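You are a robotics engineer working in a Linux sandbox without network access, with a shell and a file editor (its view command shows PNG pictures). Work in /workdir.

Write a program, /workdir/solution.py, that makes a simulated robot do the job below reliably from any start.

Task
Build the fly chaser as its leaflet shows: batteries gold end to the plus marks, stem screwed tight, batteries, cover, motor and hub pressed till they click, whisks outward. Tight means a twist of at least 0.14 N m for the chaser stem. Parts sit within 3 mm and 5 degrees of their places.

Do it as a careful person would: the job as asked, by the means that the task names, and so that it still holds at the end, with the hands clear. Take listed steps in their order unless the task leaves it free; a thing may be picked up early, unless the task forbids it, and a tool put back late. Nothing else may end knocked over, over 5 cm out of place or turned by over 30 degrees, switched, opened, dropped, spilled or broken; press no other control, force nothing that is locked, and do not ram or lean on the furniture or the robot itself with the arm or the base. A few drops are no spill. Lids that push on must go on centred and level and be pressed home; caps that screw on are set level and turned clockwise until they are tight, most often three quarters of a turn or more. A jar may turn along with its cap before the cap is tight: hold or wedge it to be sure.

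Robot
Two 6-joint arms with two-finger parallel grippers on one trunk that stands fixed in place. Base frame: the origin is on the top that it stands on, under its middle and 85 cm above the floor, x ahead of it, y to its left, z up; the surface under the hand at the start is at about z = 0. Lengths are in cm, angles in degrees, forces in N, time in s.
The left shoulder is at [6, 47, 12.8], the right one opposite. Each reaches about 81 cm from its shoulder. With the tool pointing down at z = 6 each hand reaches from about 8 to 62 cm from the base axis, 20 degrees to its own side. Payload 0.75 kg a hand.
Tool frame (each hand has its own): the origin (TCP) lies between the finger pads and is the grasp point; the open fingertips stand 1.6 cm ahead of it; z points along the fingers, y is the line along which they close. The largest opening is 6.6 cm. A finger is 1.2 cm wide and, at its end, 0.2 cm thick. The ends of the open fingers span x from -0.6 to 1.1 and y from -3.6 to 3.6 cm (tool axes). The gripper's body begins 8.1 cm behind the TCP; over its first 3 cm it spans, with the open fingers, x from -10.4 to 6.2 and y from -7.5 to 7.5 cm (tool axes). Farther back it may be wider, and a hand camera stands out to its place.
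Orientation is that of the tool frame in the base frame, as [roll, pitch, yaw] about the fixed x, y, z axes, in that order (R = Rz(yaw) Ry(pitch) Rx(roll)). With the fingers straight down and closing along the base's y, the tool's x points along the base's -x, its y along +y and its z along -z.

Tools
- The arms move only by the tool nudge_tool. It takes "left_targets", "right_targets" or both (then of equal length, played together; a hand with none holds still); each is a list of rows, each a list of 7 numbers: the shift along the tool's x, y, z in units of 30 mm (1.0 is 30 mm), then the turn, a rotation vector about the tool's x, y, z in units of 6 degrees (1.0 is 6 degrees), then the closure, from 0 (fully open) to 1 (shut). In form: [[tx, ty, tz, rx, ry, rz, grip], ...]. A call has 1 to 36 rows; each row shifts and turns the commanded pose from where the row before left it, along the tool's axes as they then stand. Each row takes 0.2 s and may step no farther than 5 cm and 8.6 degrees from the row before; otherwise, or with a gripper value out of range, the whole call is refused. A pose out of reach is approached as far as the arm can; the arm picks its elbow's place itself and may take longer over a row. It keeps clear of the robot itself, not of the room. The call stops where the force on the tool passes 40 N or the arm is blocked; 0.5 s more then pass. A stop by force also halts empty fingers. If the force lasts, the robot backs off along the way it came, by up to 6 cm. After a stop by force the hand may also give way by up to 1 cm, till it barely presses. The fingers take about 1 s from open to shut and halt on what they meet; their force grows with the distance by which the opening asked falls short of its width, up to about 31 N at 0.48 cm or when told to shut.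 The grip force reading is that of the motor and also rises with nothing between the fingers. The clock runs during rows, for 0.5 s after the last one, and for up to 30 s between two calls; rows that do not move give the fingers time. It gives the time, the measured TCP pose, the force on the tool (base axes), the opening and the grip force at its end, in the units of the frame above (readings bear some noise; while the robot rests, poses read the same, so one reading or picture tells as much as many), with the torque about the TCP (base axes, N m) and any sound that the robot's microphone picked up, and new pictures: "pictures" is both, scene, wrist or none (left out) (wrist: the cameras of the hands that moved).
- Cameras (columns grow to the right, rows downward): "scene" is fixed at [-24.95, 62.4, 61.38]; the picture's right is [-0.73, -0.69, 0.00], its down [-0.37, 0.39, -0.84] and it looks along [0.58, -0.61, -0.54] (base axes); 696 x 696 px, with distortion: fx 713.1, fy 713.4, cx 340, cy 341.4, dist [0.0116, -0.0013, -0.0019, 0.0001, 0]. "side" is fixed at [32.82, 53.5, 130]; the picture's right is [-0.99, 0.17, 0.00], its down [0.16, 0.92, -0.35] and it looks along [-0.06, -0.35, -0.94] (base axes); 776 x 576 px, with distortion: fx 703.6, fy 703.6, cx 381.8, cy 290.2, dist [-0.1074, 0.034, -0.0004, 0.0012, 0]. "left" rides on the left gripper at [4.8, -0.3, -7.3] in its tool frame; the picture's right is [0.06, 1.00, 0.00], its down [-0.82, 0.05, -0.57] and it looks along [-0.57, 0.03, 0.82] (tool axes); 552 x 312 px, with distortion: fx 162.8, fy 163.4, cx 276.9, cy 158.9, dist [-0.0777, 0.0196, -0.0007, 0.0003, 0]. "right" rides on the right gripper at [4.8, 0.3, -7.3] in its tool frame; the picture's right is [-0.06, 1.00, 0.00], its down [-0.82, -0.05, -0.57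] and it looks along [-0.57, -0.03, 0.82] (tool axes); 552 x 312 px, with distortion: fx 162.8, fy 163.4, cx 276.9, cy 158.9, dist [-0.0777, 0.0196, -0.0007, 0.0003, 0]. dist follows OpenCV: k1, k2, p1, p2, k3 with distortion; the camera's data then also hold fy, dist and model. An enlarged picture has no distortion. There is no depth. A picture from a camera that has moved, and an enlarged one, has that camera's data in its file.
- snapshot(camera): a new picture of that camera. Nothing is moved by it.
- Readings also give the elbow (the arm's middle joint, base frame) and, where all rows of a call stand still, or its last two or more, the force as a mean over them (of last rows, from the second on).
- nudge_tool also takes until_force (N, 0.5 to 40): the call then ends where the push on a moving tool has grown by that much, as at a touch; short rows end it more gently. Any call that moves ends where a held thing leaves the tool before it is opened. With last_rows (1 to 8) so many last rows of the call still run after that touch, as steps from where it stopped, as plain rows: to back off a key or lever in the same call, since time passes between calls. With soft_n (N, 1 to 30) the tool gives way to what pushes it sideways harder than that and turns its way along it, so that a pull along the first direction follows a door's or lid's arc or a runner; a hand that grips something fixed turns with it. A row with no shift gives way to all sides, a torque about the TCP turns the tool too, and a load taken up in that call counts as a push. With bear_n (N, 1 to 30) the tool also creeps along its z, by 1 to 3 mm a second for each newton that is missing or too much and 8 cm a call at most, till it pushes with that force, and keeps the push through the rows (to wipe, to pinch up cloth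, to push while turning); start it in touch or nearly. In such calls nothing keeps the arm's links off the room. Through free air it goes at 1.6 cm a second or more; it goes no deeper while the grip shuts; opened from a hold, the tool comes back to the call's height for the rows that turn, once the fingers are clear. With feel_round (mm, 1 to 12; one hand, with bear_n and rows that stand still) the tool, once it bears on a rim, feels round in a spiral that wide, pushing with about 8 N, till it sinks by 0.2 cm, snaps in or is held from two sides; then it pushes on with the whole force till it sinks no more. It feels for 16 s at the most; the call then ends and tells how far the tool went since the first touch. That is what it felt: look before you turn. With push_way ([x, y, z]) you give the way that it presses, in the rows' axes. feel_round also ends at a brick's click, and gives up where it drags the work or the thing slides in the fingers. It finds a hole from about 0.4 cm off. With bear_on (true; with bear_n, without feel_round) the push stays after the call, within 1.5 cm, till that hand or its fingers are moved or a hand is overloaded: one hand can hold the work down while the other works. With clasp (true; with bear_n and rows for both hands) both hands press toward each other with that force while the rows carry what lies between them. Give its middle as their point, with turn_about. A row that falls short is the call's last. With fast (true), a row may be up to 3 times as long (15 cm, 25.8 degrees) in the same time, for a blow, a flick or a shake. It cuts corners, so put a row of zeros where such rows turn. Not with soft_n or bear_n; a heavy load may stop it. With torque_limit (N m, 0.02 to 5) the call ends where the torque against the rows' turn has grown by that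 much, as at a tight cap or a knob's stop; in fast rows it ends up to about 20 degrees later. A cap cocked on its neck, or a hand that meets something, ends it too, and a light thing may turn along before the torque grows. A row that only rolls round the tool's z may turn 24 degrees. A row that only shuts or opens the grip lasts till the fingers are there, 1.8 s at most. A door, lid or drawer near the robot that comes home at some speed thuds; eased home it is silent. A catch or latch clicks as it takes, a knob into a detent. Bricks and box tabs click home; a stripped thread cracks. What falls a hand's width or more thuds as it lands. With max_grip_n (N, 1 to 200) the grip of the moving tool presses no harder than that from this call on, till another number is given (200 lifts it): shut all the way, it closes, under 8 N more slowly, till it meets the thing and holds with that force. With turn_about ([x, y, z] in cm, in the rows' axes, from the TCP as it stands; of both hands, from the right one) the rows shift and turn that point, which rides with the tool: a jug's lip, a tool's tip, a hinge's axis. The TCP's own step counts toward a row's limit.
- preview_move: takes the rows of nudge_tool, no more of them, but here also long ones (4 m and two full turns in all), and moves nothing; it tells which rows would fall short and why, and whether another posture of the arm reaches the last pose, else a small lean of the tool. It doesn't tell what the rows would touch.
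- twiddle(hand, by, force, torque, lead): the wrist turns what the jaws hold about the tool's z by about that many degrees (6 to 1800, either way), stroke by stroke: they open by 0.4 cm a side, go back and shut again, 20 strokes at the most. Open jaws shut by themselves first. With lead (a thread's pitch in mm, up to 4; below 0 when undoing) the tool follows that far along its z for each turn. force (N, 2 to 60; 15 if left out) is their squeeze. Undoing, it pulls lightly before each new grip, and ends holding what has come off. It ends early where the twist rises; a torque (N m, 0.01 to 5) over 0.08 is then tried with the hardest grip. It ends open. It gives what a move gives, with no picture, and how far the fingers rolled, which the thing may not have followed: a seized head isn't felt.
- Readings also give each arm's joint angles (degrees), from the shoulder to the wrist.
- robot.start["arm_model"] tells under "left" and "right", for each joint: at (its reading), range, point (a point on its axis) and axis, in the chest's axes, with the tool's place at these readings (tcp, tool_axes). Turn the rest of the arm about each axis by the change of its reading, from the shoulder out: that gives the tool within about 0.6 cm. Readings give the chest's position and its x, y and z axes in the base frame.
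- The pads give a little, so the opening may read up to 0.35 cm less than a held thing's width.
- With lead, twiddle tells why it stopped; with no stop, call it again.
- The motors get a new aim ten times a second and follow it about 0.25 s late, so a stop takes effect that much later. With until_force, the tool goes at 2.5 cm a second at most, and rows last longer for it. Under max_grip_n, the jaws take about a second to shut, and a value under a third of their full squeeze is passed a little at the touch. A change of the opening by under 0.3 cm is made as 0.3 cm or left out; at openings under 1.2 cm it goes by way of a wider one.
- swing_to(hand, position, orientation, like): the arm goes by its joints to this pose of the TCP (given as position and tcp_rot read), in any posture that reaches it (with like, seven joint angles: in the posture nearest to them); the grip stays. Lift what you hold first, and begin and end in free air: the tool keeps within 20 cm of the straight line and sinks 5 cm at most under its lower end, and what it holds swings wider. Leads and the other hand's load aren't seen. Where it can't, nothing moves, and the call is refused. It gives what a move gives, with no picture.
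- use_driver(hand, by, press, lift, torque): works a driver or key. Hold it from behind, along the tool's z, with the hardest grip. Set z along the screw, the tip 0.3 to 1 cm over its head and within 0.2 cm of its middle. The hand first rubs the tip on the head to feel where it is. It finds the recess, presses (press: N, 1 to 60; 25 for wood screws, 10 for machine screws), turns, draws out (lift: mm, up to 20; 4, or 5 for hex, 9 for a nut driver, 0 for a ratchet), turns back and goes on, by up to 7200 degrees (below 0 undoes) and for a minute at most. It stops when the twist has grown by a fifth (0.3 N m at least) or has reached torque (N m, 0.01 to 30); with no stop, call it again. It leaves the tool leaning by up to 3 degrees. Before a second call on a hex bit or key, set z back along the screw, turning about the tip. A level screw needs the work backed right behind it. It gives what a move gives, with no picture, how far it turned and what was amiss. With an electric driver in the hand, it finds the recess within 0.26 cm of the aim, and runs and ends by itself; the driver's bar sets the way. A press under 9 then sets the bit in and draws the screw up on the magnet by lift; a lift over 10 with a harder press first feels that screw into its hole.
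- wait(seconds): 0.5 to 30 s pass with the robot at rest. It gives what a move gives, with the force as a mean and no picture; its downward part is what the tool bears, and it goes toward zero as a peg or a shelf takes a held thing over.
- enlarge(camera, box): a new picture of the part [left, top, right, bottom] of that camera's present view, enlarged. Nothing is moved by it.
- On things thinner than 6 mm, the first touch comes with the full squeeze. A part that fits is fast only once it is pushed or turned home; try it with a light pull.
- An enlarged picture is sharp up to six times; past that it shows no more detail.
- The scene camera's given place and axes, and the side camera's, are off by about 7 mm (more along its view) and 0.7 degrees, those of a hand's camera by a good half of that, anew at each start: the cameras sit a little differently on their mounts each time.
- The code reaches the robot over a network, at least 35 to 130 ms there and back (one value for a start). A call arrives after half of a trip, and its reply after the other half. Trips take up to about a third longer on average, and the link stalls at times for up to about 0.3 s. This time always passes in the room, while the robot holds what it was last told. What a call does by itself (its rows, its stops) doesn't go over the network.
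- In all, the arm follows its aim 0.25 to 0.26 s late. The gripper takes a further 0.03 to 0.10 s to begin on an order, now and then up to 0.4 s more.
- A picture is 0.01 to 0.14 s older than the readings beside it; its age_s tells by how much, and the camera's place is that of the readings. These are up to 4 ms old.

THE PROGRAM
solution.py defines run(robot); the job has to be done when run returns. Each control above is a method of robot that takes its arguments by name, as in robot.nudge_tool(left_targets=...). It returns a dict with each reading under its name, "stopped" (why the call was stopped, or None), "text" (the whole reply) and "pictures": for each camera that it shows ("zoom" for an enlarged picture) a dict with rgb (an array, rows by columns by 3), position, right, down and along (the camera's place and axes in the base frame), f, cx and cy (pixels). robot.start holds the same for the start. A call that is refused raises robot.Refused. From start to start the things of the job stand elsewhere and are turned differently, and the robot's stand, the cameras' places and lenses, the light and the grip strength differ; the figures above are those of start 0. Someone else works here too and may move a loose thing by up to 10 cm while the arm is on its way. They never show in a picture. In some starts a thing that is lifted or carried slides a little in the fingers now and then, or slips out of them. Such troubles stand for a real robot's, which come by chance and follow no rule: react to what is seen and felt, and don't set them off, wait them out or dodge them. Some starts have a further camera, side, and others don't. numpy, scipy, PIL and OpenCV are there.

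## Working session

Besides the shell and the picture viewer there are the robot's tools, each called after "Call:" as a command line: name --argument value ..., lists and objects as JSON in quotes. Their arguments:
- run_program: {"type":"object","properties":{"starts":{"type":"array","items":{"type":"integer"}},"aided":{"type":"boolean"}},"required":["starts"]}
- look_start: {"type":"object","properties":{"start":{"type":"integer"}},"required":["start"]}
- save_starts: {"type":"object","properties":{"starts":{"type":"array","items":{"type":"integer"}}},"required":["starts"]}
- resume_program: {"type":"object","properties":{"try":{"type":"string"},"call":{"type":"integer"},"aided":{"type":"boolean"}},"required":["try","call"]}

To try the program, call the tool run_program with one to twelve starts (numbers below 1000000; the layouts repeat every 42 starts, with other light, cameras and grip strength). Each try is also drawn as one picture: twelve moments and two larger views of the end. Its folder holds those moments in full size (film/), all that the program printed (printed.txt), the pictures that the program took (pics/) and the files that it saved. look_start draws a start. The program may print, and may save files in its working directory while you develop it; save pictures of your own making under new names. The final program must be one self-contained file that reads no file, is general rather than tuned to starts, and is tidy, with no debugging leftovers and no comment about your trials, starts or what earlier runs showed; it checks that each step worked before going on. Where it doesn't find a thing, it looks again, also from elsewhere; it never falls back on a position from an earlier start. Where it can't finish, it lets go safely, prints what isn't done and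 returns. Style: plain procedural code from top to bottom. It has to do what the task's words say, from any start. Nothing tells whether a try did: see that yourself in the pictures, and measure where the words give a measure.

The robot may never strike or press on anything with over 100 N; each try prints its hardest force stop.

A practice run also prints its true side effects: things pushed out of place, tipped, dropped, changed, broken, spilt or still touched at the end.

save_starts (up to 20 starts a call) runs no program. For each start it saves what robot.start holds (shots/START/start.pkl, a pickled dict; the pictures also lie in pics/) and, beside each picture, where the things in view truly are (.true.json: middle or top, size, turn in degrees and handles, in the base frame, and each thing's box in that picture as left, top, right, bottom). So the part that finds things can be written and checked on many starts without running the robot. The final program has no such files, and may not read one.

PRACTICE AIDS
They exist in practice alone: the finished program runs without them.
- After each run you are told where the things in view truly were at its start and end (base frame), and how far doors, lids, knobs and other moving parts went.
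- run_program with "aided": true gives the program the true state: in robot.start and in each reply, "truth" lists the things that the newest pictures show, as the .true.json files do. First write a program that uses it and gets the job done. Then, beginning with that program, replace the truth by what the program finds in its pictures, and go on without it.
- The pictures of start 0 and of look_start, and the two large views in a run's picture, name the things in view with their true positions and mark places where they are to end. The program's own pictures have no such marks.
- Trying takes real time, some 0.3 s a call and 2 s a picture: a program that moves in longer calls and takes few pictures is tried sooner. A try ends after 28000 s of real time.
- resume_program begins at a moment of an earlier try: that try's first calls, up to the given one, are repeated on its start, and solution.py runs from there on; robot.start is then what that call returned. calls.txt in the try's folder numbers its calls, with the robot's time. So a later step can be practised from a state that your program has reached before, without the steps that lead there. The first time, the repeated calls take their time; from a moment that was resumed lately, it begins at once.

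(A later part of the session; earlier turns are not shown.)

```bash
cd /workdir; cat src/i_grasp.py src/h_room.py
```

```text
# ---------------------------------------------------------------------------
# Choosing grasps
# ---------------------------------------------------------------------------

FINGERTIP = np.array([0.42, 0, 1.51])


def grasps(points, toward, closing, width, beyond, tilts=(0,), cost=0.0, seats=False, aside=0.2):
    """A family of grasps about points of a part: the fingers come toward them, leaning by the tilts about the line
    that they close along, and their tips reach beyond them, or less far at a cost."""
    poses, costs = [], []
    for (k, point), tilt, less, side in product(enumerate(points), tilts, (0, 0.3, 0.55), BOTH):
        z, slant = rot(tilt * closing) @ toward, np.radians(abs(tilt))
        R = frames(np.cross(side * closing, z), z)
        depth = (beyond - less - 0.6 * np.sin(slant)) / np.cos(slant)
        if depth > 0.1 and beyond - less > 0.22:
            poses.append(pose(R, point) @ shift(-aside, 0, min(depth, beyond + 0.2) - 1.58))
            costs.append(cost + 1.5 * k + 4 * less + 10 * (beyond - less < 0.3) + abs(tilt) / 10)
    return dict(poses=np.array(poses), costs=np.array(costs), width=width, seats=seats)


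def presses(top, closing, span, cost=0.0):
    """A family of ways to set both fingertips, so far apart, on the top of a part: flat, or with the corner that leads."""
    poses, costs = [], []
    for tilt, side in product(ALL_TILTS[:7], BOTH):
        tip = FINGERTIP + np.sign(tilt) * np.array([0.51, 0, -0.04])
        poses.append(pose(frames(np.cross(side * closing, -Z), -Z), (top + 0.1) * Z) @ turn(-(tilt + 4.4) * Y) @ shift(-tip))
        costs.append(cost + abs(tilt) / 8)
    return dict(poses=np.array(poses), costs=np.array(costs), width=span, seats=False)


def clear_of_hand(name, family):
    """The grasps of a family that keep the part away from the gripper's body and its camera."""
    keep = clearance(carried(family['poses'], HAND_BALLS), [make_body(name, np.eye(4))]).min(1) > 2.6
    return dict(family, poses=family['poses'][keep], costs=family['costs'][keep])


SOME_TILTS, ALL_TILTS = (0, 12, -12, 24, -24), (0, 12, -12, 24, -24, 36, -36, 48, -48)
GRASPS = {name: [clear_of_hand(name, family) for family in families] for name, families in dict(
    battery=[grasps([(0, 0, 0)], -Z, Y, 1.44, 0.8, ALL_TILTS, seats=True),
             grasps([(1.7, 0, 0), (-1.7, 0, 0)], -Z, Y, 1.44, 0.8, ALL_TILTS, 3),
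             grasps([(0, 0, 0.25)], -Z, X, 5.0, 0.45, (0,), 5)] + [
        grasps([(1.8 * k, 0, 0)], -k * X, Y, 1.44, 0.7, SOME_TILTS, 5) for k in BOTH],
    cover=[grasps([(0, 0, 3.3)], -Z, Y, 1.32, 0.75, SOME_TILTS + (36, -36), seats=True),
           grasps([(0, 0, 3.3)], -Z, X, 4.02, 0.75, SOME_TILTS, 5, seats=True)] + [
        grasps([(0, 3.27 * k, 0.8)], Z, Y, 0.2, 0.8, ALL_TILTS, 5) for k in BOTH] + [
        grasps([(1.3 * k, 0, 3.3)], -k * X, Y, 1.32, 0.7, (0,), 5) for k in BOTH],
    stem=[grasps([(0, 0, 10)], -Z, Y, 2.18, 1.2, SOME_TILTS, seats=True),
          grasps([(0, 0, 8.5), (0, 0, 6), (0, 0, 4)], -X, Y, 2.18, 1.0, ALL_TILTS, 1, seats=True)],
    motor=[grasps([(0, 0, 2.6)], -Z, Y, 3.4, 1.2, SOME_TILTS, seats=True),
           grasps([(0, 0, 2.3), (0, 0, 1.2)], -X, Y, 3.4, 1.0, ALL_TILTS, 1, seats=True)],
    hub=[grasps([(0, 0, 0.85)], -Z, Y, 1.79, 0.65, SOME_TILTS + (36, -36), seats=True),
         grasps([(2.1, 0, 0.85)], -Z, Y, 1.44, 0.65, ALL_TILTS, 4, seats=True),
         grasps([(0, 0, 0.85)], -Z, X, 5.4, 0.65, SOME_TILTS, 6, seats=True),
         grasps([(2.1, 0, 0.8)], Z, Y, 1.44, 0.6, SOME_TILTS, 3)] + [
        grasps([(2.1, 0, 0.8)], k * Y, Z, 1.59, 0.6, SOME_TILTS, 3) for k in BOTH] + [
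        grasps([(2.1, 0, 0.8)], -X, closing, 1.5, 0.6, SOME_TILTS, 4) for closing in (Y, Z)],
    whisk=[grasps([(0, 0, 0.85)], -Z, Y, 1.4, 0.65, SOME_TILTS + (36, -36), seats=True)] + [
        grasps([(3.5, 0, 1), (5, 0, 1), (7, 0, 1)], k * Y, Z, 0.18, 0.7, SOME_TILTS, 3) for k in BOTH] + [
        grasps([(3, 0, 1), (4.5, 0, 1)], k * Z, Y, 1.6, 0.7, ALL_TILTS[:7], 12) for k in BOTH] + [
        grasps([(0, 0, -0.65)], Z, closing, 0.8, 0.5, SOME_TILTS, 3) for closing in (X, Y)]).items()}
ROUND = np.arange(0, 360, 12)
ALIKE = dict(battery=hinge(0, ROUND), cover=hinge(2, [0, 180]), stem=hinge(2, ROUND),
             motor=hinge(2, ROUND), hub=hinge(2, [0, 180]), whisk=hinge(2, [0]))
SPARE = (1.8, 0.8)
BACK_OFF = 5.0
NONE = dict(cost=np.inf)
WAYS = {'direct': dict(cost=0, tries=200), 'handover': dict(cost=12, tries=10), 'relay': dict(cost=20, tries=3),
        'two handovers': dict(cost=28, tries=4)}


def comfort(postures):
    """A cost for postures near the joints' stops or with the wrist straight or much twisted."""
    cost = np.maximum(18 - joint_room(postures), 0) / 4 + np.maximum(35 - abs(postures[..., 4]), 0) / 8
    cost += np.maximum(abs(postures[..., 3]) - 50, 0) / 25 + np.maximum(postures[..., 2] - 125, 0) / 5
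    return np.where((joint_room(postures) > 2.5) & (abs(postures[..., 4]) > 12), cost, np.inf)


def work_costs(hand, poses, away, width, bodies, near=0.05, needed=BACK_OFF):
    """The cost of bringing the tool to each of these poses, with the fingers so far open, by a way that is free for so many cm.

    The fingers should keep more than a least clearance, above all at their sides."""
    postures = joints_for(hand, poses)
    cost, balls = comfort(postures), hand_balls(width)
    for far, least in ((0, near - 0.25), (BACK_OFF / 2, near - 0.15), (BACK_OFF, 0.4), (1.7 * BACK_OFF, 0.4)):
        ok, barred = np.flatnonzero(np.isfinite(cost)), np.inf if far <= needed else 3.0
        back = poses[ok]
        back[:, :3, 3] += far * np.broadcast_to(away, (len(poses), 3))[ok]
        joints = joints_for(hand, back, postures[ok])
        strain = np.where(abs(joints - postures[ok]).max(1) < 35, comfort(joints) / 4, np.inf)
        cost[ok] += np.minimum(strain, barred)
        joints, ok = joints[np.isfinite(strain)], ok[np.isfinite(strain)]
        if len(ok):
            arm = arm_balls(hand, joints, balls)
            room = clearance(arm, bodies)
            fingers, rest = room[:, :FINGERS].min(1), room[:, FINGERS:].min(1)
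            cost[ok] += np.where((fingers > least) & (rest > 0.6), np.maximum(2.5 - rest, 0), barred)
            if far == 0:
                beside = clearance(arm[:, :FINGERS] + [0, 0, 0.25, 0.25], bodies, 1).min(1)
                cost[ok] += 6 * np.maximum(0.25 - fingers, 0) + 100 * np.maximum(near - fingers, 0)
                cost[ok] += 40 * np.maximum(near - beside, 0) * (near > 0)
    return cost


def pick_costs(hand, body, poses, width):
    """For each of these poses of the tool, the cost of taking a part of this width there, and how far to open for it."""
    costs, widths, bodies = np.full(len(poses), np.inf), np.zeros(len(poses)), things_but(body)
    tried = np.flatnonzero((poses[:, 2, 2] < -0.35) & (abs(poses[:, 2, 1]) < 0.5))
    for extra, spare in enumerate(SPARE):
        cost = 3 * extra + work_costs(hand, poses[tried], -poses[tried, :3, 2], min(width + spare, FULL_OPENING), bodies)
        better = cost < costs[tried]
        costs[tried[better]], widths[tried[better]] = cost[better], min(width + spare, FULL_OPENING)
        tried = tried[cost > 8]
    ok = np.flatnonzero(np.isfinite(costs))
    costs[ok] += work_costs(hand, poses[ok], Z, width, bodies, -np.inf, BACK_OFF / 2) / 3
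    for T in state['failed']:
        costs += 12 * ramp(norm(poses[:, :3, 3] - T[:3, 3]), 1.5, 0.5)
    return costs + 10 * abs(poses[:, 2, 1]) + state['random'].uniform(0, state['doubt'], len(poses)), widths


def picks(hand, body, family, leans=(0,)):
    """The ways of taking a lying part with the grasps of a family; where the hand leans aside, the part tips as it is gripped."""
    holds = (ALIKE[body['name']][:, None] @ family['poses']).reshape(-1, 4, 4)
    reaches = (holds @ shift(Z) @ hinge(0, leans)[:, None] @ shift(-Z)).reshape(-1, 4, 4)
    costs, widths = pick_costs(hand, body, body['T'] @ reaches, family['width'])
    costs += np.repeat(np.abs(leans), len(holds)) * 0.7
    count = len(family['costs'])
    best = costs.reshape(-1, count).argmin(0) * count + np.arange(count)
    return [dict(hand=hand, cost=costs[k] + cost, grasp=holds[k % len(holds)], reach=reaches[k], open=widths[k],
                 width=family['width'], seats=family['seats']) for k, cost in zip(best, family['costs']) if np.isfinite(costs[k])]


def seat_costs(hand, body, goals, grasps, width):
    """The costs of setting a part down, for each goal and grasp, and those goals; they include the poses that look alike."""
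    goals = (np.array(goals)[:, None] @ ALIKE[body['name']]).reshape(-1, 4, 4)
    flat = (goals[:, None] @ grasps).reshape(-1, 4, 4)
    costs = np.full(len(flat), np.inf)
    level = np.flatnonzero((abs(flat[:, 2, 1]) < 0.25) & (flat[:, 2, 2] < 0.1))
    costs[level] = 20 * abs(flat[level, 2, 1]) + 4 * (1 + flat[level, 2, 2]) + state['random'].uniform(0, state['doubt'], len(level))
    for away in (Z + 0 * flat[:, :3, 2], -flat[:, :3, 2]):
        costs[level] += work_costs(hand, flat[level], away[level], width + 0.5, things_but(body), -0.12) / 2
        level = level[np.isfinite(costs[level])]
    costs[level] += abs(joints_for(hand, flat[level])[:, 5]) / 120
    return costs.reshape(len(goals), -1), goals


def offers(hand, body, goals):
    """The grasps that a hand may take a part over with: those that set it at a goal or, without goals, all."""
    found = []
    for family in GRASPS[body['name']]:
        if family['seats'] or goals is None:
            costs = family['costs'] + (seat_costs(hand, body, goals, family['poses'], family['width'])[0].min(0) if goals else 0)
            found += [dict(hand=hand, cost=cost, grasp=alike @ grasp, open=min(family['width'] + SPARE[0], FULL_OPENING),
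                           width=family['width'], seats=family['seats'])
                      for grasp, cost in zip(family['poses'], costs) if np.isfinite(cost) for alike in ALIKE[body['name']]]
    return found


def beside(hold, takes):
    """The best of the takes that leave room for the hand that holds the part."""
    takes = [take for take in takes if take['grasp'][:3, 2] @ hold['grasp'][:3, 2] < 0.52]
    takes = sorted(takes, key=lambda take: take['cost'] + state['random'].uniform(0, 4))[:250]
    giving = [dict(balls=carried(hold['grasp'] @ shift(-back * Z), hand_balls(hold['width'] + spare))) for back, spare in ((0, 0), (1.5, 1))]
    rooms = (clearance(carried(take['grasp'], hand_balls(take['open'])), giving, 1).min() for take in takes)
    return [dict(take, cost=take['cost'] + 12 * max(0.6 - room, 0)) for take, room in zip(takes, rooms) if room > 0.15]


def meetings(hold, body, takes):
    """Yields the ways for the other hand to take a part from this hold, the best first; each tells the giver's posture."""
    giver, taker, random = hold['hand'], OTHER[hold['hand']], state['random']
    if not takes:
        return
    places = np.zeros((4000, 4, 4)) + np.eye(4)
    places[:, :3, :3] = Rotation.random(len(places), random_state=random).as_matrix()
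    places[:, :3, 3] = random.uniform((18, -22, 12), (38, 22, 30), (len(places), 3))
    postures = joints_for(giver, places @ hold['grasp'])
    costs = comfort(postures) + abs(places[:, 1, 3]) / 20 + (places[:, 2, 3] - 12) / 8
    keep = np.flatnonzero(costs < 6)[:400]
    skin = carried(inv(hold['grasp']), body['shape']['skin'])
    keep = keep[room_at(giver, postures[keep], things_but(body), np.vstack([hand_balls(hold['width']), skin])) > 3.5]
    poses = places[keep, None] @ np.array([take['grasp'] for take in takes])
    costs = costs[keep, None] + comfort(joints_for(taker, poses)) + [take['cost'] for take in takes] + 2 * poses[..., 2, 2]
    for k in np.argsort(costs, axis=None)[:80]:
        i, j = divmod(k, len(takes))
        T, own, joints = poses[i, j][None], (places[keep[i]] @ hold['grasp'])[None], postures[keep[i]]
        bodies = things_but(body) + [dict(balls=arm_balls(giver, joints, hand_balls(hold['width'])))]
        cost = costs[i, j] + work_costs(taker, T, -T[:, :3, 2], takes[j]['open'], bodies)[0]
        if np.isfinite(cost):
            bodies[-1] = dict(balls=arm_balls(taker, joints_for(taker, T[0]), hand_balls(takes[j]['width'])))
            if np.isfinite(work_costs(giver, own, -own[:, :3, 2], hold['width'] + 1, bodies)[0]):
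                yield dict(takes[j], reach=takes[j]['grasp'], cost=cost, posture=joints)


def lay_places(hold, body):
    """Free places on the board where a hand can lay a part from this hold, each with its cost, the best first."""
    name, board = body['name'], named('board')
    rests = [rest for rest, _ in PARTS[name]['rests'] if name != 'battery' or rest == UPRIGHT]
    goals = np.array([resting(name, rest, yaw, apply(board[0]['T'], (x, y, 0))) for rest in rests
                      for yaw, x, y in state['random'].uniform((0, -8, -27), (360, 8, 27), (120, 3))])
    skins = carried(shift(0.5 * Z) @ goals, body['shape']['skin'])
    goals = goals[(clearance(skins, solid_things(body)).min(1) > 3) & (clearance(skins, board).min(1) > 0)
                  & lies_over('board', skins[..., :3], 1).all(1)]
    if not len(goals):
        return []
    costs, goals = seat_costs(hold['hand'], body, shift(0.2 * Z) @ goals, hold['grasp'][None], hold['width'])
    costs, goals = costs.reshape(-1, len(ALIKE[name])), goals.reshape(-1, len(ALIKE[name]), 4, 4)
    places = [dict(cost=row.min(), place=alike[row.argmin()]) for row, alike in zip(costs, goals) if np.isfinite(row.min())]
    return sorted(places, key=lambda place: place['cost'])


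def way_on(hold, body, goals, way):
    """The first step, with the cost of all, for getting a held part to one of the goals in this way."""
    hand, other = hold['hand'], OTHER[hold['hand']]
    if way == 'direct' and hold['seats']:
        return dict(cost=seat_costs(hand, body, goals, hold['grasp'][None], hold['width'])[0].min())
    if way == 'handover':
        return next(meetings(hold, body, beside(hold, offers(other, body, goals))), NONE)
    if way == 'two handovers':
        finals = offers(hand, body, goals)
        takes = list(islice((take for take in beside(hold, offers(other, body, None)) if beside(take, finals)), 25)) if finals else []
        for meeting in islice(meetings(hold, body, takes), 0, 30, 5):
            last = next(meetings(meeting, body, beside(meeting, finals)), None)
            if last is not None:
                return dict(meeting, cost=meeting['cost'] + last['cost'] / 2)
    if way == 'relay':
        finishers, others = [hand for hand in HANDS if offers(hand, body, goals)], state['things']
        places = sorted(lay_places(hold, body), key=lambda lay: lay['cost'] + min(
            [norm(lay['place'][:3, 3] - SHOULDER[finisher]) / 3 for finisher in finishers], default=0))[:6]
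        try:
            state['things'] = things_but(body)
            return cheapest(dict(lay, cost=lay['cost'] + choose_pick(dict(body, T=lay['place']), goals, ['direct'])['cost'])
                            for lay in places)
        finally:
            state['things'] = others
    return NONE


def cheapest(plans):
    return min(plans, key=lambda plan: plan['cost'], default=NONE)


def choose_pick(body, goals, ways=tuple(WAYS)):
    """The best way to take a lying part so that it can be brought to one of the goals."""
    finishers, best = [hand for hand in HANDS if offers(hand, body, goals)], NONE
    for leans in [(0,)] + [(-24, -12, 12, 24)] * (len(ALIKE[body['name']]) < 3 and len(ways) > 1):
        if best['cost'] < 30:
            break
        kinds = [sorted(picks(hand, body, family, leans), key=lambda hold: hold['cost']) for hand in HANDS
                 for family in GRASPS[body['name']] if len(ways) > 1 or (family['seats'] and hand in finishers)]
        ranked = sorted(((hold['cost'] + 2 * rank, hold) for kind in kinds for rank, hold in enumerate(kind)), key=lambda entry: entry[0])
        for way in ways:
            holds = [hold for _, hold in ranked if way == 'relay' or (OTHER[hold['hand']] if way == 'handover' else hold['hand']) in finishers]
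            for hold in holds[:WAYS[way]['tries']]:
                if hold['cost'] + WAYS[way]['cost'] + 3 * (way != 'direct') < best['cost']:
                    best = cheapest([best, dict(hold, way=way, cost=hold['cost'] + WAYS[way]['cost'] + way_on(hold, body, goals, way)['cost'])])
    return best


# ---------------------------------------------------------------------------
# Getting to know the table: survey, calibration and the things that stand about
# ---------------------------------------------------------------------------

# Places of the tool for the survey: x, y toward the hand's own side, z, and how far it leans forward.
SURVEY = dict(left=[(18, 33, 25, 0), (33, 36, 27, 15), (25, 28, 31, 50), (35, 15, 26, 15), (18, 10, 25, 0)],
              right=[(18, 20, 25, 0), (33, 22, 27, 15), (25, 8, 31, 50), (35, 3, 26, 15), (18, -1, 25, 0)])


def zone(x, y, z, T=np.eye(4), name='zone'):
    """A box that the arms keep out of."""
    return dict(name=name, shape=make_shape([(HIDDEN, box(x, y, z))]), T=T)


def wide_views(hand):
    """Two pictures that cover what the camera sees above the fingers."""
    return [picture(hand, (column, 0), 150) for column in (150, 402)]


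def survey():
    """Pictures of the whole table by the empty hands; after trouble they are taken from other places."""
    views = []
    for hand in [hand for hand in HANDS if state[hand]['held'] is None]:
        park(OTHER[hand])
        grip(hand, FULL_OPENING)
        for x, y, z, tilt in SURVEY[hand]:
            T = pose(rot(-tilt * Y) @ DOWN, (x, y * np.sign(SHOULDER[hand][1]), z))
            T = moved(T, min(state['doubt'], 3) * state['random'].uniform(-1, 1, 6) * [1, 1.5, 0, 2, 2, 10])
            postures = joints_for(hand, np.array([shift(-0.5 * up, 0, up) @ T for up in (0, 4, 8, 12)]))
            postures = postures[joint_room(postures) > 3]
            for joints in postures[room_at(hand, postures, obstacles(hand)) > 3][:1]:
                with suppress(NoWay):
                    travel(hand, joints)
                    views += wide_views(hand)
    if not views:
        raise Trouble('there is no room to look from')
    return views


def circle_base(base):
    """Close-ups of the base from postures that differ as much as they can."""
    views, weights = [], [2, 2, 2, 1, 1, 0.7]
    for hand in HANDS[::-1]:
        park(OTHER[hand])
        used = [posture(hand)]
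        for _ in range(6):
            postures = viewpoints(hand, middle_of(base), (21, 33), (40, 90))[0]
            novelty = cdist(postures * weights, np.array(used) * weights).min(1)
            for k in np.argsort(0.15 * effort(hand, postures) - np.minimum(novelty, 90))[:1]:
                used.append(postures[k])
                travel(hand, postures[k])
                views += [close_up(hand, corners_of(base), 3.5), picture(hand)]
    return views[::2], views[1::2]


def slid_pose(views, body, radius, yaws):
    """The likeliest pose of a big thing that may be slid within a radius, and turned by these yaws."""
    poses = [moved(body['T'], np.r_[0, 0, 0, yaw * Z]) for yaw in yaws]
    return max(search(views, body['shape'], poses, disc_of(radius, 0.7), 0.8), key=lambda guess: guess[0])[1]


def find_furniture(views, name, point, radius, yaws):
    """Looks for a big thing that stands level on the table near a point."""
    body = make_body(name, shift(*point[:2], 0))
    views = best_views(views, skin_of(body), 6)
    body['T'] = slid_pose(views, body, radius, yaws)
    return body if refine(views, body, 14, ((2, 2, 0.1), (0.3, 0.3, 4))) > 0.3 else None


def calibrate(views):
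    """Finds the joints' offsets, the base and the board.  Returns all the views that were used."""
    bases = [base for view in views for base in islice(candidates([view], 'base'), 1)]
    if not bases:
        raise Trouble('the base is not in sight')
    base = max(bases, key=lambda body: body['proof'])
    close, wide = circle_base(base)
    sightings = [s for view in close for s in sighting(view, base, 6)]
    if min(sum(s['hand'] == hand for s in sightings) for hand in HANDS) < 4:
        raise Trouble('the base did not show in enough pictures')
    solve_offsets(sightings, [base])
    for view in views + close + wide:
        place_view(view)
    wood = cv2.blur(paint_map(views, WOOD), (int(62 / CELL), int(23 / CELL)), borderType=cv2.BORDER_CONSTANT)
    board = find_furniture(views, 'board', GROUND.reshape(-1, 3)[wood.argmax()], 4, range(-6, 7, 2))
    if board is None:
        raise Trouble('the board is not in sight')
    sightings = [s for view in close for s in sighting(view, base, 0)] + [s for view in wide + views for s in sighting(view, board, 1)]
    misfits = solve_offsets(sightings, [base, board])
    note('cal',len(sightings),misfits.round(0),state['left']['offsets'],state['right']['offsets'])  # debug
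    if min(sum(s['hand'] == hand and s['body'] is base and m < 8 for s, m in zip(sightings, misfits)) for hand in HANDS) < 4:
        raise Trouble('the sightings of the base do not agree')
    state['things'] += [board, base]
    return [place_view(view) for view in views + wide]


def furnish(views):
    """Adds what stands behind the board, and keeps the arms high beyond its ends and where nothing was made out."""
    board = named('board')[0]['T']
    things = [zone((-13, 3), (43, 90), (0, 11), board), zone((3, 50), (51, 90), (0, 30), board),
              zone((8, 18), (-80, -38), (0, 4), board), zone((18, 40), (-80, -33), (0, 19), board)]
    for name, x, y, radius, yaw, unseen in (('leaflet', 26, -10, 8, 9, ((13, 40), (-35, 14), (0, 27))),
                                            ('scale', 27, 22, 10, 20, ((13, 45), (10, 35), (0, 21))),
                                            ('printer', 26, 41, 5, 6, ((9, 40), (33, 51), (0, 11)))):
        body = find_furniture(views, name, apply(board, (x, y, 0)), radius, np.linspace(-yaw, yaw, 7))
        things.append(zone(*unseen, board) if body is None else body)
    return things
```

```bash
cd /workdir; cat src/a_math.py src/b_shapes.py src/d_arm.py
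```

```text
from contextlib import suppress
from itertools import islice, product

import cv2
import numpy as np
from numpy.linalg import inv
from scipy.sparse.csgraph import dijkstra
from scipy.spatial import ConvexHull
from scipy.spatial.distance import cdist
from scipy.spatial.transform import Rotation

# ---------------------------------------------------------------------------
# Poses are 4 x 4 matrices; lengths are in cm and angles in degrees.
# ---------------------------------------------------------------------------

X, Y, Z = np.eye(3)


def rot(vector):
    return cv2.Rodrigues(np.radians(np.asarray(vector, float)))[0]


def rotvec(R):
    return np.degrees(Rotation.from_matrix(R[:3, :3]).as_rotvec())


def pose(R=None, p=(0, 0, 0)):
    T = np.eye(4)
    if R is not None:
        T[:3, :3] = R
    T[:3, 3] = p
    return T


def shift(*p):
    return pose(None, np.ravel(p))


def turn(vector):
    return pose(rot(vector))


def apply(T, points):
    return np.asarray(points, float) @ T[:3, :3].T + T[:3, 3]


def norm(v):
    return np.linalg.norm(v, axis=-1)


def unit(v):
    return np.asarray(v, float) / (norm(v)[..., None] + 1e-12)


def angle(a, b):
    return np.degrees(np.arccos(np.clip(unit(a) @ unit(b), -1, 1)))


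def heading(v):
    return np.degrees(np.arctan2(v[1], v[0]))


def frames(x, z):
    """The rotation, or the stack of them, with this z axis whose x axis is nearest to x."""
    z = unit(z)
    y = unit(np.cross(z, x))
    return np.stack(np.broadcast_arrays(np.cross(y, z), y, z), -1)


def gap(A, B):
    """The shift and the turn, in world axes, that take pose A to pose B."""
    return np.r_[B[:3, 3] - A[:3, 3], rotvec(B[:3, :3] @ A[:3, :3].T)]


def moved(T, step):
    return pose(rot(step[3:]) @ T[:3, :3], T[:3, 3] + step[:3])


def ramp(v, low, high):
    return np.clip((v - low) / (high - low), 0, 1)


# ---------------------------------------------------------------------------
# Shapes: sets of painted convex solids.  Parts are drawn as they sit in the finished chaser.
# ---------------------------------------------------------------------------

NOTHING, HIDDEN, TEAL, RED, PINK, BLUE, GOLD, BLACK, WHITE, WOOD, HOLE, STEEL, GREEN, PAINTS = range(14)
PLAIN = (TEAL, RED, PINK, BLUE, BLACK, GREEN)
BOTH = (-1, 1)


def box(x, y, z, fillet=0.0):
    """The corners of a box; a single number stands for the span from minus it to it."""
    x, y, z = ((-v, v) if np.isscalar(v) else v for v in (x, y, z))
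    corners = np.array([(a, b, c) for a in x for b in y for c in z], float)
    if not fillet:
        return corners
    signs = np.sign(corners - corners.mean(0))
    ways = unit([w for w in np.ndindex(3, 3, 3) if max(w) == 2 and sum(w) != 3])
    return (corners[:, None] + fillet * signs[:, None] * (ways - 1)).reshape(-1, 3)


def lathe(profile, at=(0, 0), n=32):
    """The corners of a round solid about z, from pairs of radius and height."""
    a = np.arange(n) * 2 * np.pi / n
    return np.array([(at[0] + r * c, at[1] + r * s, z) for r, z in profile for c, s in zip(np.cos(a), np.sin(a))])


def along_x(corners):
    return corners[:, [2, 0, 1]]


def make_shape(solids):
    points, edges, sides, planes, balls = [], [], [], [], []
    for paint, corners in solids:
        hull = ConvexHull(corners)
        face, k = np.nonzero(hull.neighbors > np.arange(len(hull.neighbors))[:, None])
        normals = hull.equations[np.c_[face, hull.neighbors[face, k]], :3]
        bent = np.sum(normals[:, 0] * normals[:, 1], 1) < 0.99999
        edges.append(hull.simplices[face[:, None], (k[:, None] + [1, 2]) % 3][bent] + sum(map(len, points)))
        sides.append(normals[bent])
        points.append(corners)
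        planes.append(np.unique(hull.equations.round(5), axis=0).astype(np.float32))
        middle = (corners.min(0) + corners.max(0)) / 2
        balls.append([*middle, norm(corners - middle).max()])
    bounds = np.array([(corners.min(0), corners.max(0)) for corners in points], np.float32)
    points, edges, sides = map(np.concatenate, (points, edges, sides))
    skin = np.linspace(*points[edges.T], 16).reshape(-1, 3)
    skin = skin[np.unique(np.floor(skin / 1.1), axis=0, return_index=True)[1]]
    return dict(solids=solids, points=points, edges=edges, sides=sides, planes=planes, skin=np.c_[skin, np.full(len(skin), 0.3)],
                sharp=np.sum(sides[:, 0] * sides[:, 1], 1) < 0.75, balls=np.array(balls), bounds=bounds,
                paint=np.array([paint for paint, _ in solids]))


HOLDER_X, CELL_Y, STUD_X, DECK_Z, BOARD_Z = -3.0, 1.61, 4.68, 2.19, 0.8
SOCKET_X = 1.99


def base_solids():
    deck, stud = DECK_Z, (STUD_X, 0)
    solids = [(TEAL, box(7.3, 4.48, (0, deck), 0.26)),
              (BLACK, box((-6.3, 0.3), 2.71, (deck - 0.1, deck + 0.01))),
              (BLACK, lathe([(1.41, deck), (1.41, 2.44), (1.36, 2.49)], stud)),
              (STEEL, lathe([(0.375, 2.49), (0.375, 3.73), (0.275, 3.85)], stud, 16))]
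    for j in BOTH:
        y = j * CELL_Y
        solids += [(BLACK, box((HOLDER_X + j * 3.13, HOLDER_X + j * 3.41), 3.0, (deck, 4.2))),
                   (GOLD, box((-2.88, -0.36), (y - 0.675, y + 0.675), (deck, deck + 0.02)))]
        for k in BOTH:
            clip = (HOLDER_X + k * 1.5, HOLDER_X + k * 2.1)
            solids += [(BLACK, box((HOLDER_X + k * 1.22, HOLDER_X + k * 3.41), (j * 2.72, j * 3.0), (deck, 4.2))),
                       (BLACK, box(clip, (y - 0.8, y + 0.8), (deck, deck + 0.37))),
                       (STEEL, box((HOLDER_X + k * 2.67, HOLDER_X + k * 3.1), (y - 0.37, y + 0.37), (deck + 0.3, 3.76)))]
            solids += [(BLACK, box(clip, (y + i * 0.8, y + i * 0.95), (deck, deck + 1.2))) for i in BOTH]
    return solids


def hub_solids():
    solids = [(RED, lathe([(0.895, 0), (0.895, 1.59)])), (RED, box(2.0, 0.5, (0, 1.589))),
              (HOLE, lathe([(0.36, -0.005), (0.36, 1.595)], n=16))]
    for k in BOTH:
        solids += [(RED, box((k * 1.27, k * 2.7), 0.72, (0, 1.59))),
                   (HOLE, box((k * SOCKET_X - 0.415, k * SOCKET_X + 0.415), 0.415, (0.4, 1.595)))]
    return solids


def whisk_solids():
    rim = [(0.8, 0.51), (9.8, 1.39), (13.27, 1.23), (13.75, 1.03), (13.95, 0.55)]
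    return [(BLACK, box(0.8, 0.7, (0, 1.6), 0.12)), (BLACK, box(0.4, 0.4, (-1.21, 0.2), 0.1)),
            (PINK, np.array([(x, k * y, z) for x, y in rim for k in BOTH for z in (0.91, 1.09)]))] + [
        (STEEL, lathe([(r, 1.04), (r, 1.1)], (x, 0), 20)) for x, r in ((6.9, 0.59), (9.41, 0.79), (12.12, 0.89))]


def board_solids():
    solids = [(WOOD, box(11.45, 31, (0, BOARD_Z))), (WOOD, box((-2.2, 8.7), (18.15, 18.85), (BOARD_Z, 3.08)))]
    solids += [(WOOD, box((x - 0.68, x + 0.68), (27.37, 28.73), (BOARD_Z, 2.1))) for x in (0.03, 6.52)]
    for y in CRADLES:
        solids += [(WOOD, box((-8.35, -6.35), (y - 0.2, y + 0.2), (BOARD_Z, 1.1)))]
        solids += [(WOOD, box((-7.35 + k * 0.75, -7.35 + k * 1.0), (y - 0.2, y + 0.2), (BOARD_Z, 1.9))) for k in BOTH]
    return solids


def finger_solids(opening, paint):
    """The two fingers in the tool frame: first their wedges, then their heels."""
    wedge = np.array([(x, y, z) for x, z, ys in ((-0.1, 1.55, (0, 0.08)), (0.93, 1.47, (0, 0.08)),
                                                 (-1.78, -3, (0.46, 1.97)), (1.83, -3, (0.46, 1.97))) for y in ys])
    heel = np.array([(x, y, z) for x, z, out in ((-1.78, -3, 2.0), (1.9, -2.9, 2.3), (2.55, -3.9, 2.6), (2.75, -5, 2.8),
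                                                 (1.9, -8, 3.4), (-1.6, -8, 3.2), (-2.7, -5, 2.8)) for y in (0.46, out)])
    return [(tint, (corners + [0, opening / 2, 0]) * [1, k, 1]) for tint, corners in ((paint, wedge), (HIDDEN, heel)) for k in BOTH]


CRADLES = (14.3, 17.9, 23.3, 26.9)
SHAPES = {name: make_shape(solids) for name, solids in dict(
    base=base_solids(),
    battery=[(BLUE, along_x(lathe([(0.64, -2.5), (0.72, -2.42), (0.72, 0.66)], n=24))),
             (GOLD, along_x(lathe([(0.72, 0.66), (0.72, 2.28), (0.64, 2.36)], n=24))),
             (GOLD, along_x(lathe([(0.27, 2.36), (0.27, 2.5)], n=12)))],
    cover=[(WHITE, box(3.75, 3.37, (0, 2.31))), (WHITE, box(2.01, 0.66, (2.0, 3.86), 0.15))],
    stem=[(STEEL, lathe([(1.09, 0), (1.09, 12)])), (HOLE, lathe([(0.44, -0.005), (0.44, 1)], n=16)),
          (STEEL, lathe([(0.595, 12), (0.595, 13.15), (0.54, 13.31), (0.4, 13.4)], n=20))],
    motor=[(TEAL, lathe([(1.63, 0), (1.7, 0.07), (1.7, 2.98)])), (WHITE, lathe([(1.705, 2.98), (1.705, 3.6)])),
           (TEAL, lathe([(1.7, 3.6), (1.7, 4.13), (1.46, 4.48)])), (HOLE, lathe([(0.64, -0.005), (0.64, 1)], n=20)),
           (STEEL, lathe([(0.25, 4.48), (0.25, 5.53), (0.15, 5.68)], n=12))],
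    hub=hub_solids(),
    whisk=whisk_solids(),
    board=board_solids(),
    leaflet=[(WHITE, np.array([(x + d, y, z) for x, z in ((-9.6, 0.75), (4.7, 26.5)) for y in (-21, 21) for d in (0, 0.15)]))],
    scale=[(GREEN, box((-6.9, 8.6), 8.25, (0, 17), 1.0)), (STEEL, box((-8.9, 10.0), 9.9, (19.9, 20.3))),
           (WHITE, along_x(lathe([(7.6, -8.3), (7.6, -6.8)], (0, 8.5))))],
    printer=[(BLACK, box((-9.4, 5.7), 5.9, (0, 7.7), 0.3)), (BLACK, box((-15.7, -9.4), 3.95, (0, 3.05), 0.3)),
             (BLACK, box((-3.75, 5.7), 5.9, (7.7, 10.6), 0.6)), (WHITE, lathe([(1, 7.7), (1, 7.95)], (-7.3, -2.5), 12))],
    table=[(HIDDEN, box(150, 150, (-5, 0)))],
    trunk=[(HIDDEN, lathe([(5.6, 0), (5.6, 8)], n=12)),
           (HIDDEN, np.r_[lathe([(3, 8)], n=8), lathe([(3, 60)], (-18, 0), 8)])] + [
        (HIDDEN, lathe(profile, (6, 47 * k), 12)) for k in BOTH for profile in ([(11, 0), (11, 1)], [(7, 0), (7, 8), (5, 16)])],
).items()}


def make_body(name, T, **more):
    return dict(name=name, shape=SHAPES[name], T=T, **more)


# ---------------------------------------------------------------------------
# The arms: kinematics and clearance
# ---------------------------------------------------------------------------

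HANDS = ('left', 'right')
OTHER = dict(left='right', right='left')
SHOULDER = dict(left=np.array([6, 47, 12.8]), right=np.array([6, -47, 12.8]))
SIGNS = dict(left=np.array([-1, 1, 1, -1, 1, -1]), right=np.ones(6))
LOWEST, HIGHEST = np.array([-175, -104, 2, -175, -105, -175]), np.array([175, 70, 178, 175, 126, 175])
UPPER_ARM, FOREARM, HAND_LENGTH = np.array([5.955, 0, 30]), 30.0, 19.98
MOUNTS = dict(left=pose(rot([-28.05, -26.48, 83.54]), (4.77, -0.27, -7.37)),
              right=pose(rot([-26.78, -28.58, 90.17]), (4.8, 0.27, -7.37)))
FULL_OPENING = 6.6


def hinge(axis, degrees):
    """Turns about the axis with this number, as a stack of poses."""
    i, j = (axis + 1) % 3, (axis + 2) % 3
    T = np.zeros(np.shape(degrees) + (4, 4)) + np.eye(4)
    T[..., i, i] = T[..., j, j] = np.cos(np.radians(degrees))
    T[..., j, i] = np.sin(np.radians(degrees))
    T[..., i, j] = -T[..., j, i]
    return T


def links(hand, joints):
    """The poses of upper arm, forearm and tool, for one set of joint angles or many."""
    a = np.moveaxis(joints * SIGNS[hand], -1, 0)
    upper = shift(SHOULDER[hand]) @ hinge(2, a[0]) @ hinge(1, a[1])
    fore = upper @ shift(UPPER_ARM) @ hinge(1, a[2])
    return upper, fore, fore @ shift(FOREARM * Z) @ hinge(2, a[3]) @ hinge(1, a[4]) @ hinge(2, a[5]) @ shift(HAND_LENGTH * Z)


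def tool_at(hand, joints):
    return links(hand, joints)[2]


def joints_for(hand, T, near=None):
    """Joint angles for tool poses, with the wrist least twisted or nearest to a posture; nan where out of reach."""
    x, y, z = np.moveaxis(T[..., :3, 3] - HAND_LENGTH * T[..., :3, 2] - SHOULDER[hand], -1, 0)
    upper, kink = norm(UPPER_ARM), np.arctan2(UPPER_ARM[0], UPPER_ARM[2])
    cos = (x ** 2 + y ** 2 + z ** 2 - upper ** 2 - FOREARM ** 2) / (2 * upper * FOREARM)
    bend = np.arccos(np.where(abs(cos) < 1, cos, np.nan))
    lean = np.arctan2(np.hypot(x, y), z) - np.arctan2(FOREARM * np.sin(bend), upper + FOREARM * cos)
    arm = np.degrees([np.arctan2(y, x), lean - kink, bend + kink])
    M = hinge(1, -arm[1] - arm[2]) @ hinge(2, -arm[0]) @ T
    both = [np.stack([*arm, *np.degrees([np.arctan2(k * M[..., 1, 2], k * M[..., 0, 2]), k * np.arccos(M[..., 2, 2].clip(-1, 1)),
                                         np.arctan2(k * M[..., 2, 1], -k * M[..., 2, 0])])], -1) * SIGNS[hand] for k in BOTH]
    cost = [abs(q[..., 3:4]) if near is None else abs(q - near)[..., 3:5].sum(-1, keepdims=True) for q in both]
    return np.where(cost[0] < cost[1], *both)


def joint_room(joints):
    """Degrees that a posture keeps from the joints' stops and from the straight elbow."""
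    room = np.minimum(np.minimum(joints - LOWEST, HIGHEST - joints).min(-1), joints[..., 2] - 22)
    return np.nan_to_num(room, nan=-99)


def ball_row(a, b, radius, count):
    return np.column_stack([np.linspace(a, b, count), np.full(count, radius)])


FINGER_BALLS = np.concatenate([ball_row((x0, y, z), (x1, y, z), r, 4) for x0, x1, y, z, r in (
    (-0.4, 0.85, 0.1, 1.48, 0.1), (-0.4, 0.9, 0.18, 1.0, 0.17), (-0.4, 0.9, 0.3, 0.45, 0.26), (-0.45, 0.9, 0.47, -0.2, 0.36),
    (-0.6, 0.95, 0.7, -1.0, 0.5), (-0.8, 1.05, 0.97, -2.0, 0.65), (-1.1, 1.4, 1.3, -3.2, 0.85), (-1.6, 1.7, 1.6, -4.8, 1.15),
    (-0.7, 0.7, 1.9, -6.8, 1.4))])
HAND_BALLS = np.concatenate([
    ball_row((-1.0, -6.1, -9.3), (-1.0, 6.1, -9.3), 1.7, 7), ball_row((1.0, -6.1, -9.3), (1.0, 6.1, -9.3), 1.7, 7),
    ball_row((0, 0, -12.2), (0, 0, -20), 3.5, 4), ball_row((3.2, 0, -9), (5, 0, -8), 1.3, 2),
    ball_row((-6.7, -1.2, -12), (-6.7, 1.2, -12), 1.9, 2), ball_row((-8.9, -1.2, -10.8), (-8.9, 1.2, -10.8), 1.9, 2),
    ball_row((-4, 0, -12), (-4, 0, -12), 1.8, 1)])
FOREARM_BALLS = np.concatenate([ball_row((0, 0, 0), (0, 0, 0), 5, 1), ball_row((0, 0, 4), (0, 0, 27), 3.9, 7)])
UPPER_BALLS = ball_row((0, 0, 14), (0, 0, 30), 3.6, 5)
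FINGERS = 2 * len(FINGER_BALLS)


def carried(T, balls):
    """Balls, given in the frame of a pose or of a stack of poses, in the world."""
    middles = balls[:, :3] @ np.swapaxes(T[..., :3, :3], -1, -2) + T[..., None, :3, 3]
    return np.concatenate([middles, np.broadcast_to(balls[:, 3:], middles.shape[:-1] + (1,))], -1)


def hand_balls(opening):
    return np.concatenate([(FINGER_BALLS + [0, opening / 2, 0, 0]) * [1, k, 1, 1] for k in BOTH] + [HAND_BALLS])


def arm_balls(hand, joints, tool_balls):
    """Balls that cover an arm, beginning with those that ride on its tool."""
    upper, fore, tool = links(hand, joints)
    return np.concatenate([carried(tool, tool_balls), carried(fore, FOREARM_BALLS), carried(upper, UPPER_BALLS)], -2)


def off_box(points, low, high):
    out = np.maximum(low - points, points - high)
    return norm(np.maximum(out, 0)) + np.minimum(out.max(-1), 0)


def clearance(balls, bodies, most=4.0):
    """How far each ball is from the bodies, less the leeway that a body asks for."""
    flat = balls.reshape(-1, 4).astype(np.float32)
    room = np.full(len(flat), most, np.float32)
    for body in bodies:
        radii = flat[:, 3] + np.float32(body.get('leeway', 0))
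        if 'balls' in body:
            local, middles = flat[:, :3], body['balls'][:, :3]
            rows = np.flatnonzero(off_box(local, middles.min(0) - 5, middles.max(0) + 5) - radii < room)
            apart = cdist(local[rows], middles) - body['balls'][:, 3]
            room[rows] = np.minimum(room[rows], apart.min(1) - radii[rows])
            continue
        bounds = body['shape']['bounds']
        local = apply(inv(body['T']), flat[:, :3]).astype(np.float32)
        near = np.flatnonzero(off_box(local, bounds[:, 0].min(0), bounds[:, 1].max(0)) - radii < room)
        for (low, high), planes in zip(bounds, body['shape']['planes']) if len(near) else ():
            apart = off_box(local[near], low, high) - radii[near]
            close = apart < room[near]
            rows = near[close]
            outside = (local[rows] @ planes[:, :3].T + planes[:, 3]).max(1) - radii[rows]
            room[rows] = np.minimum(room[rows], np.maximum(apart[close], outside))
    return room.reshape(balls.shape[:-1])
```

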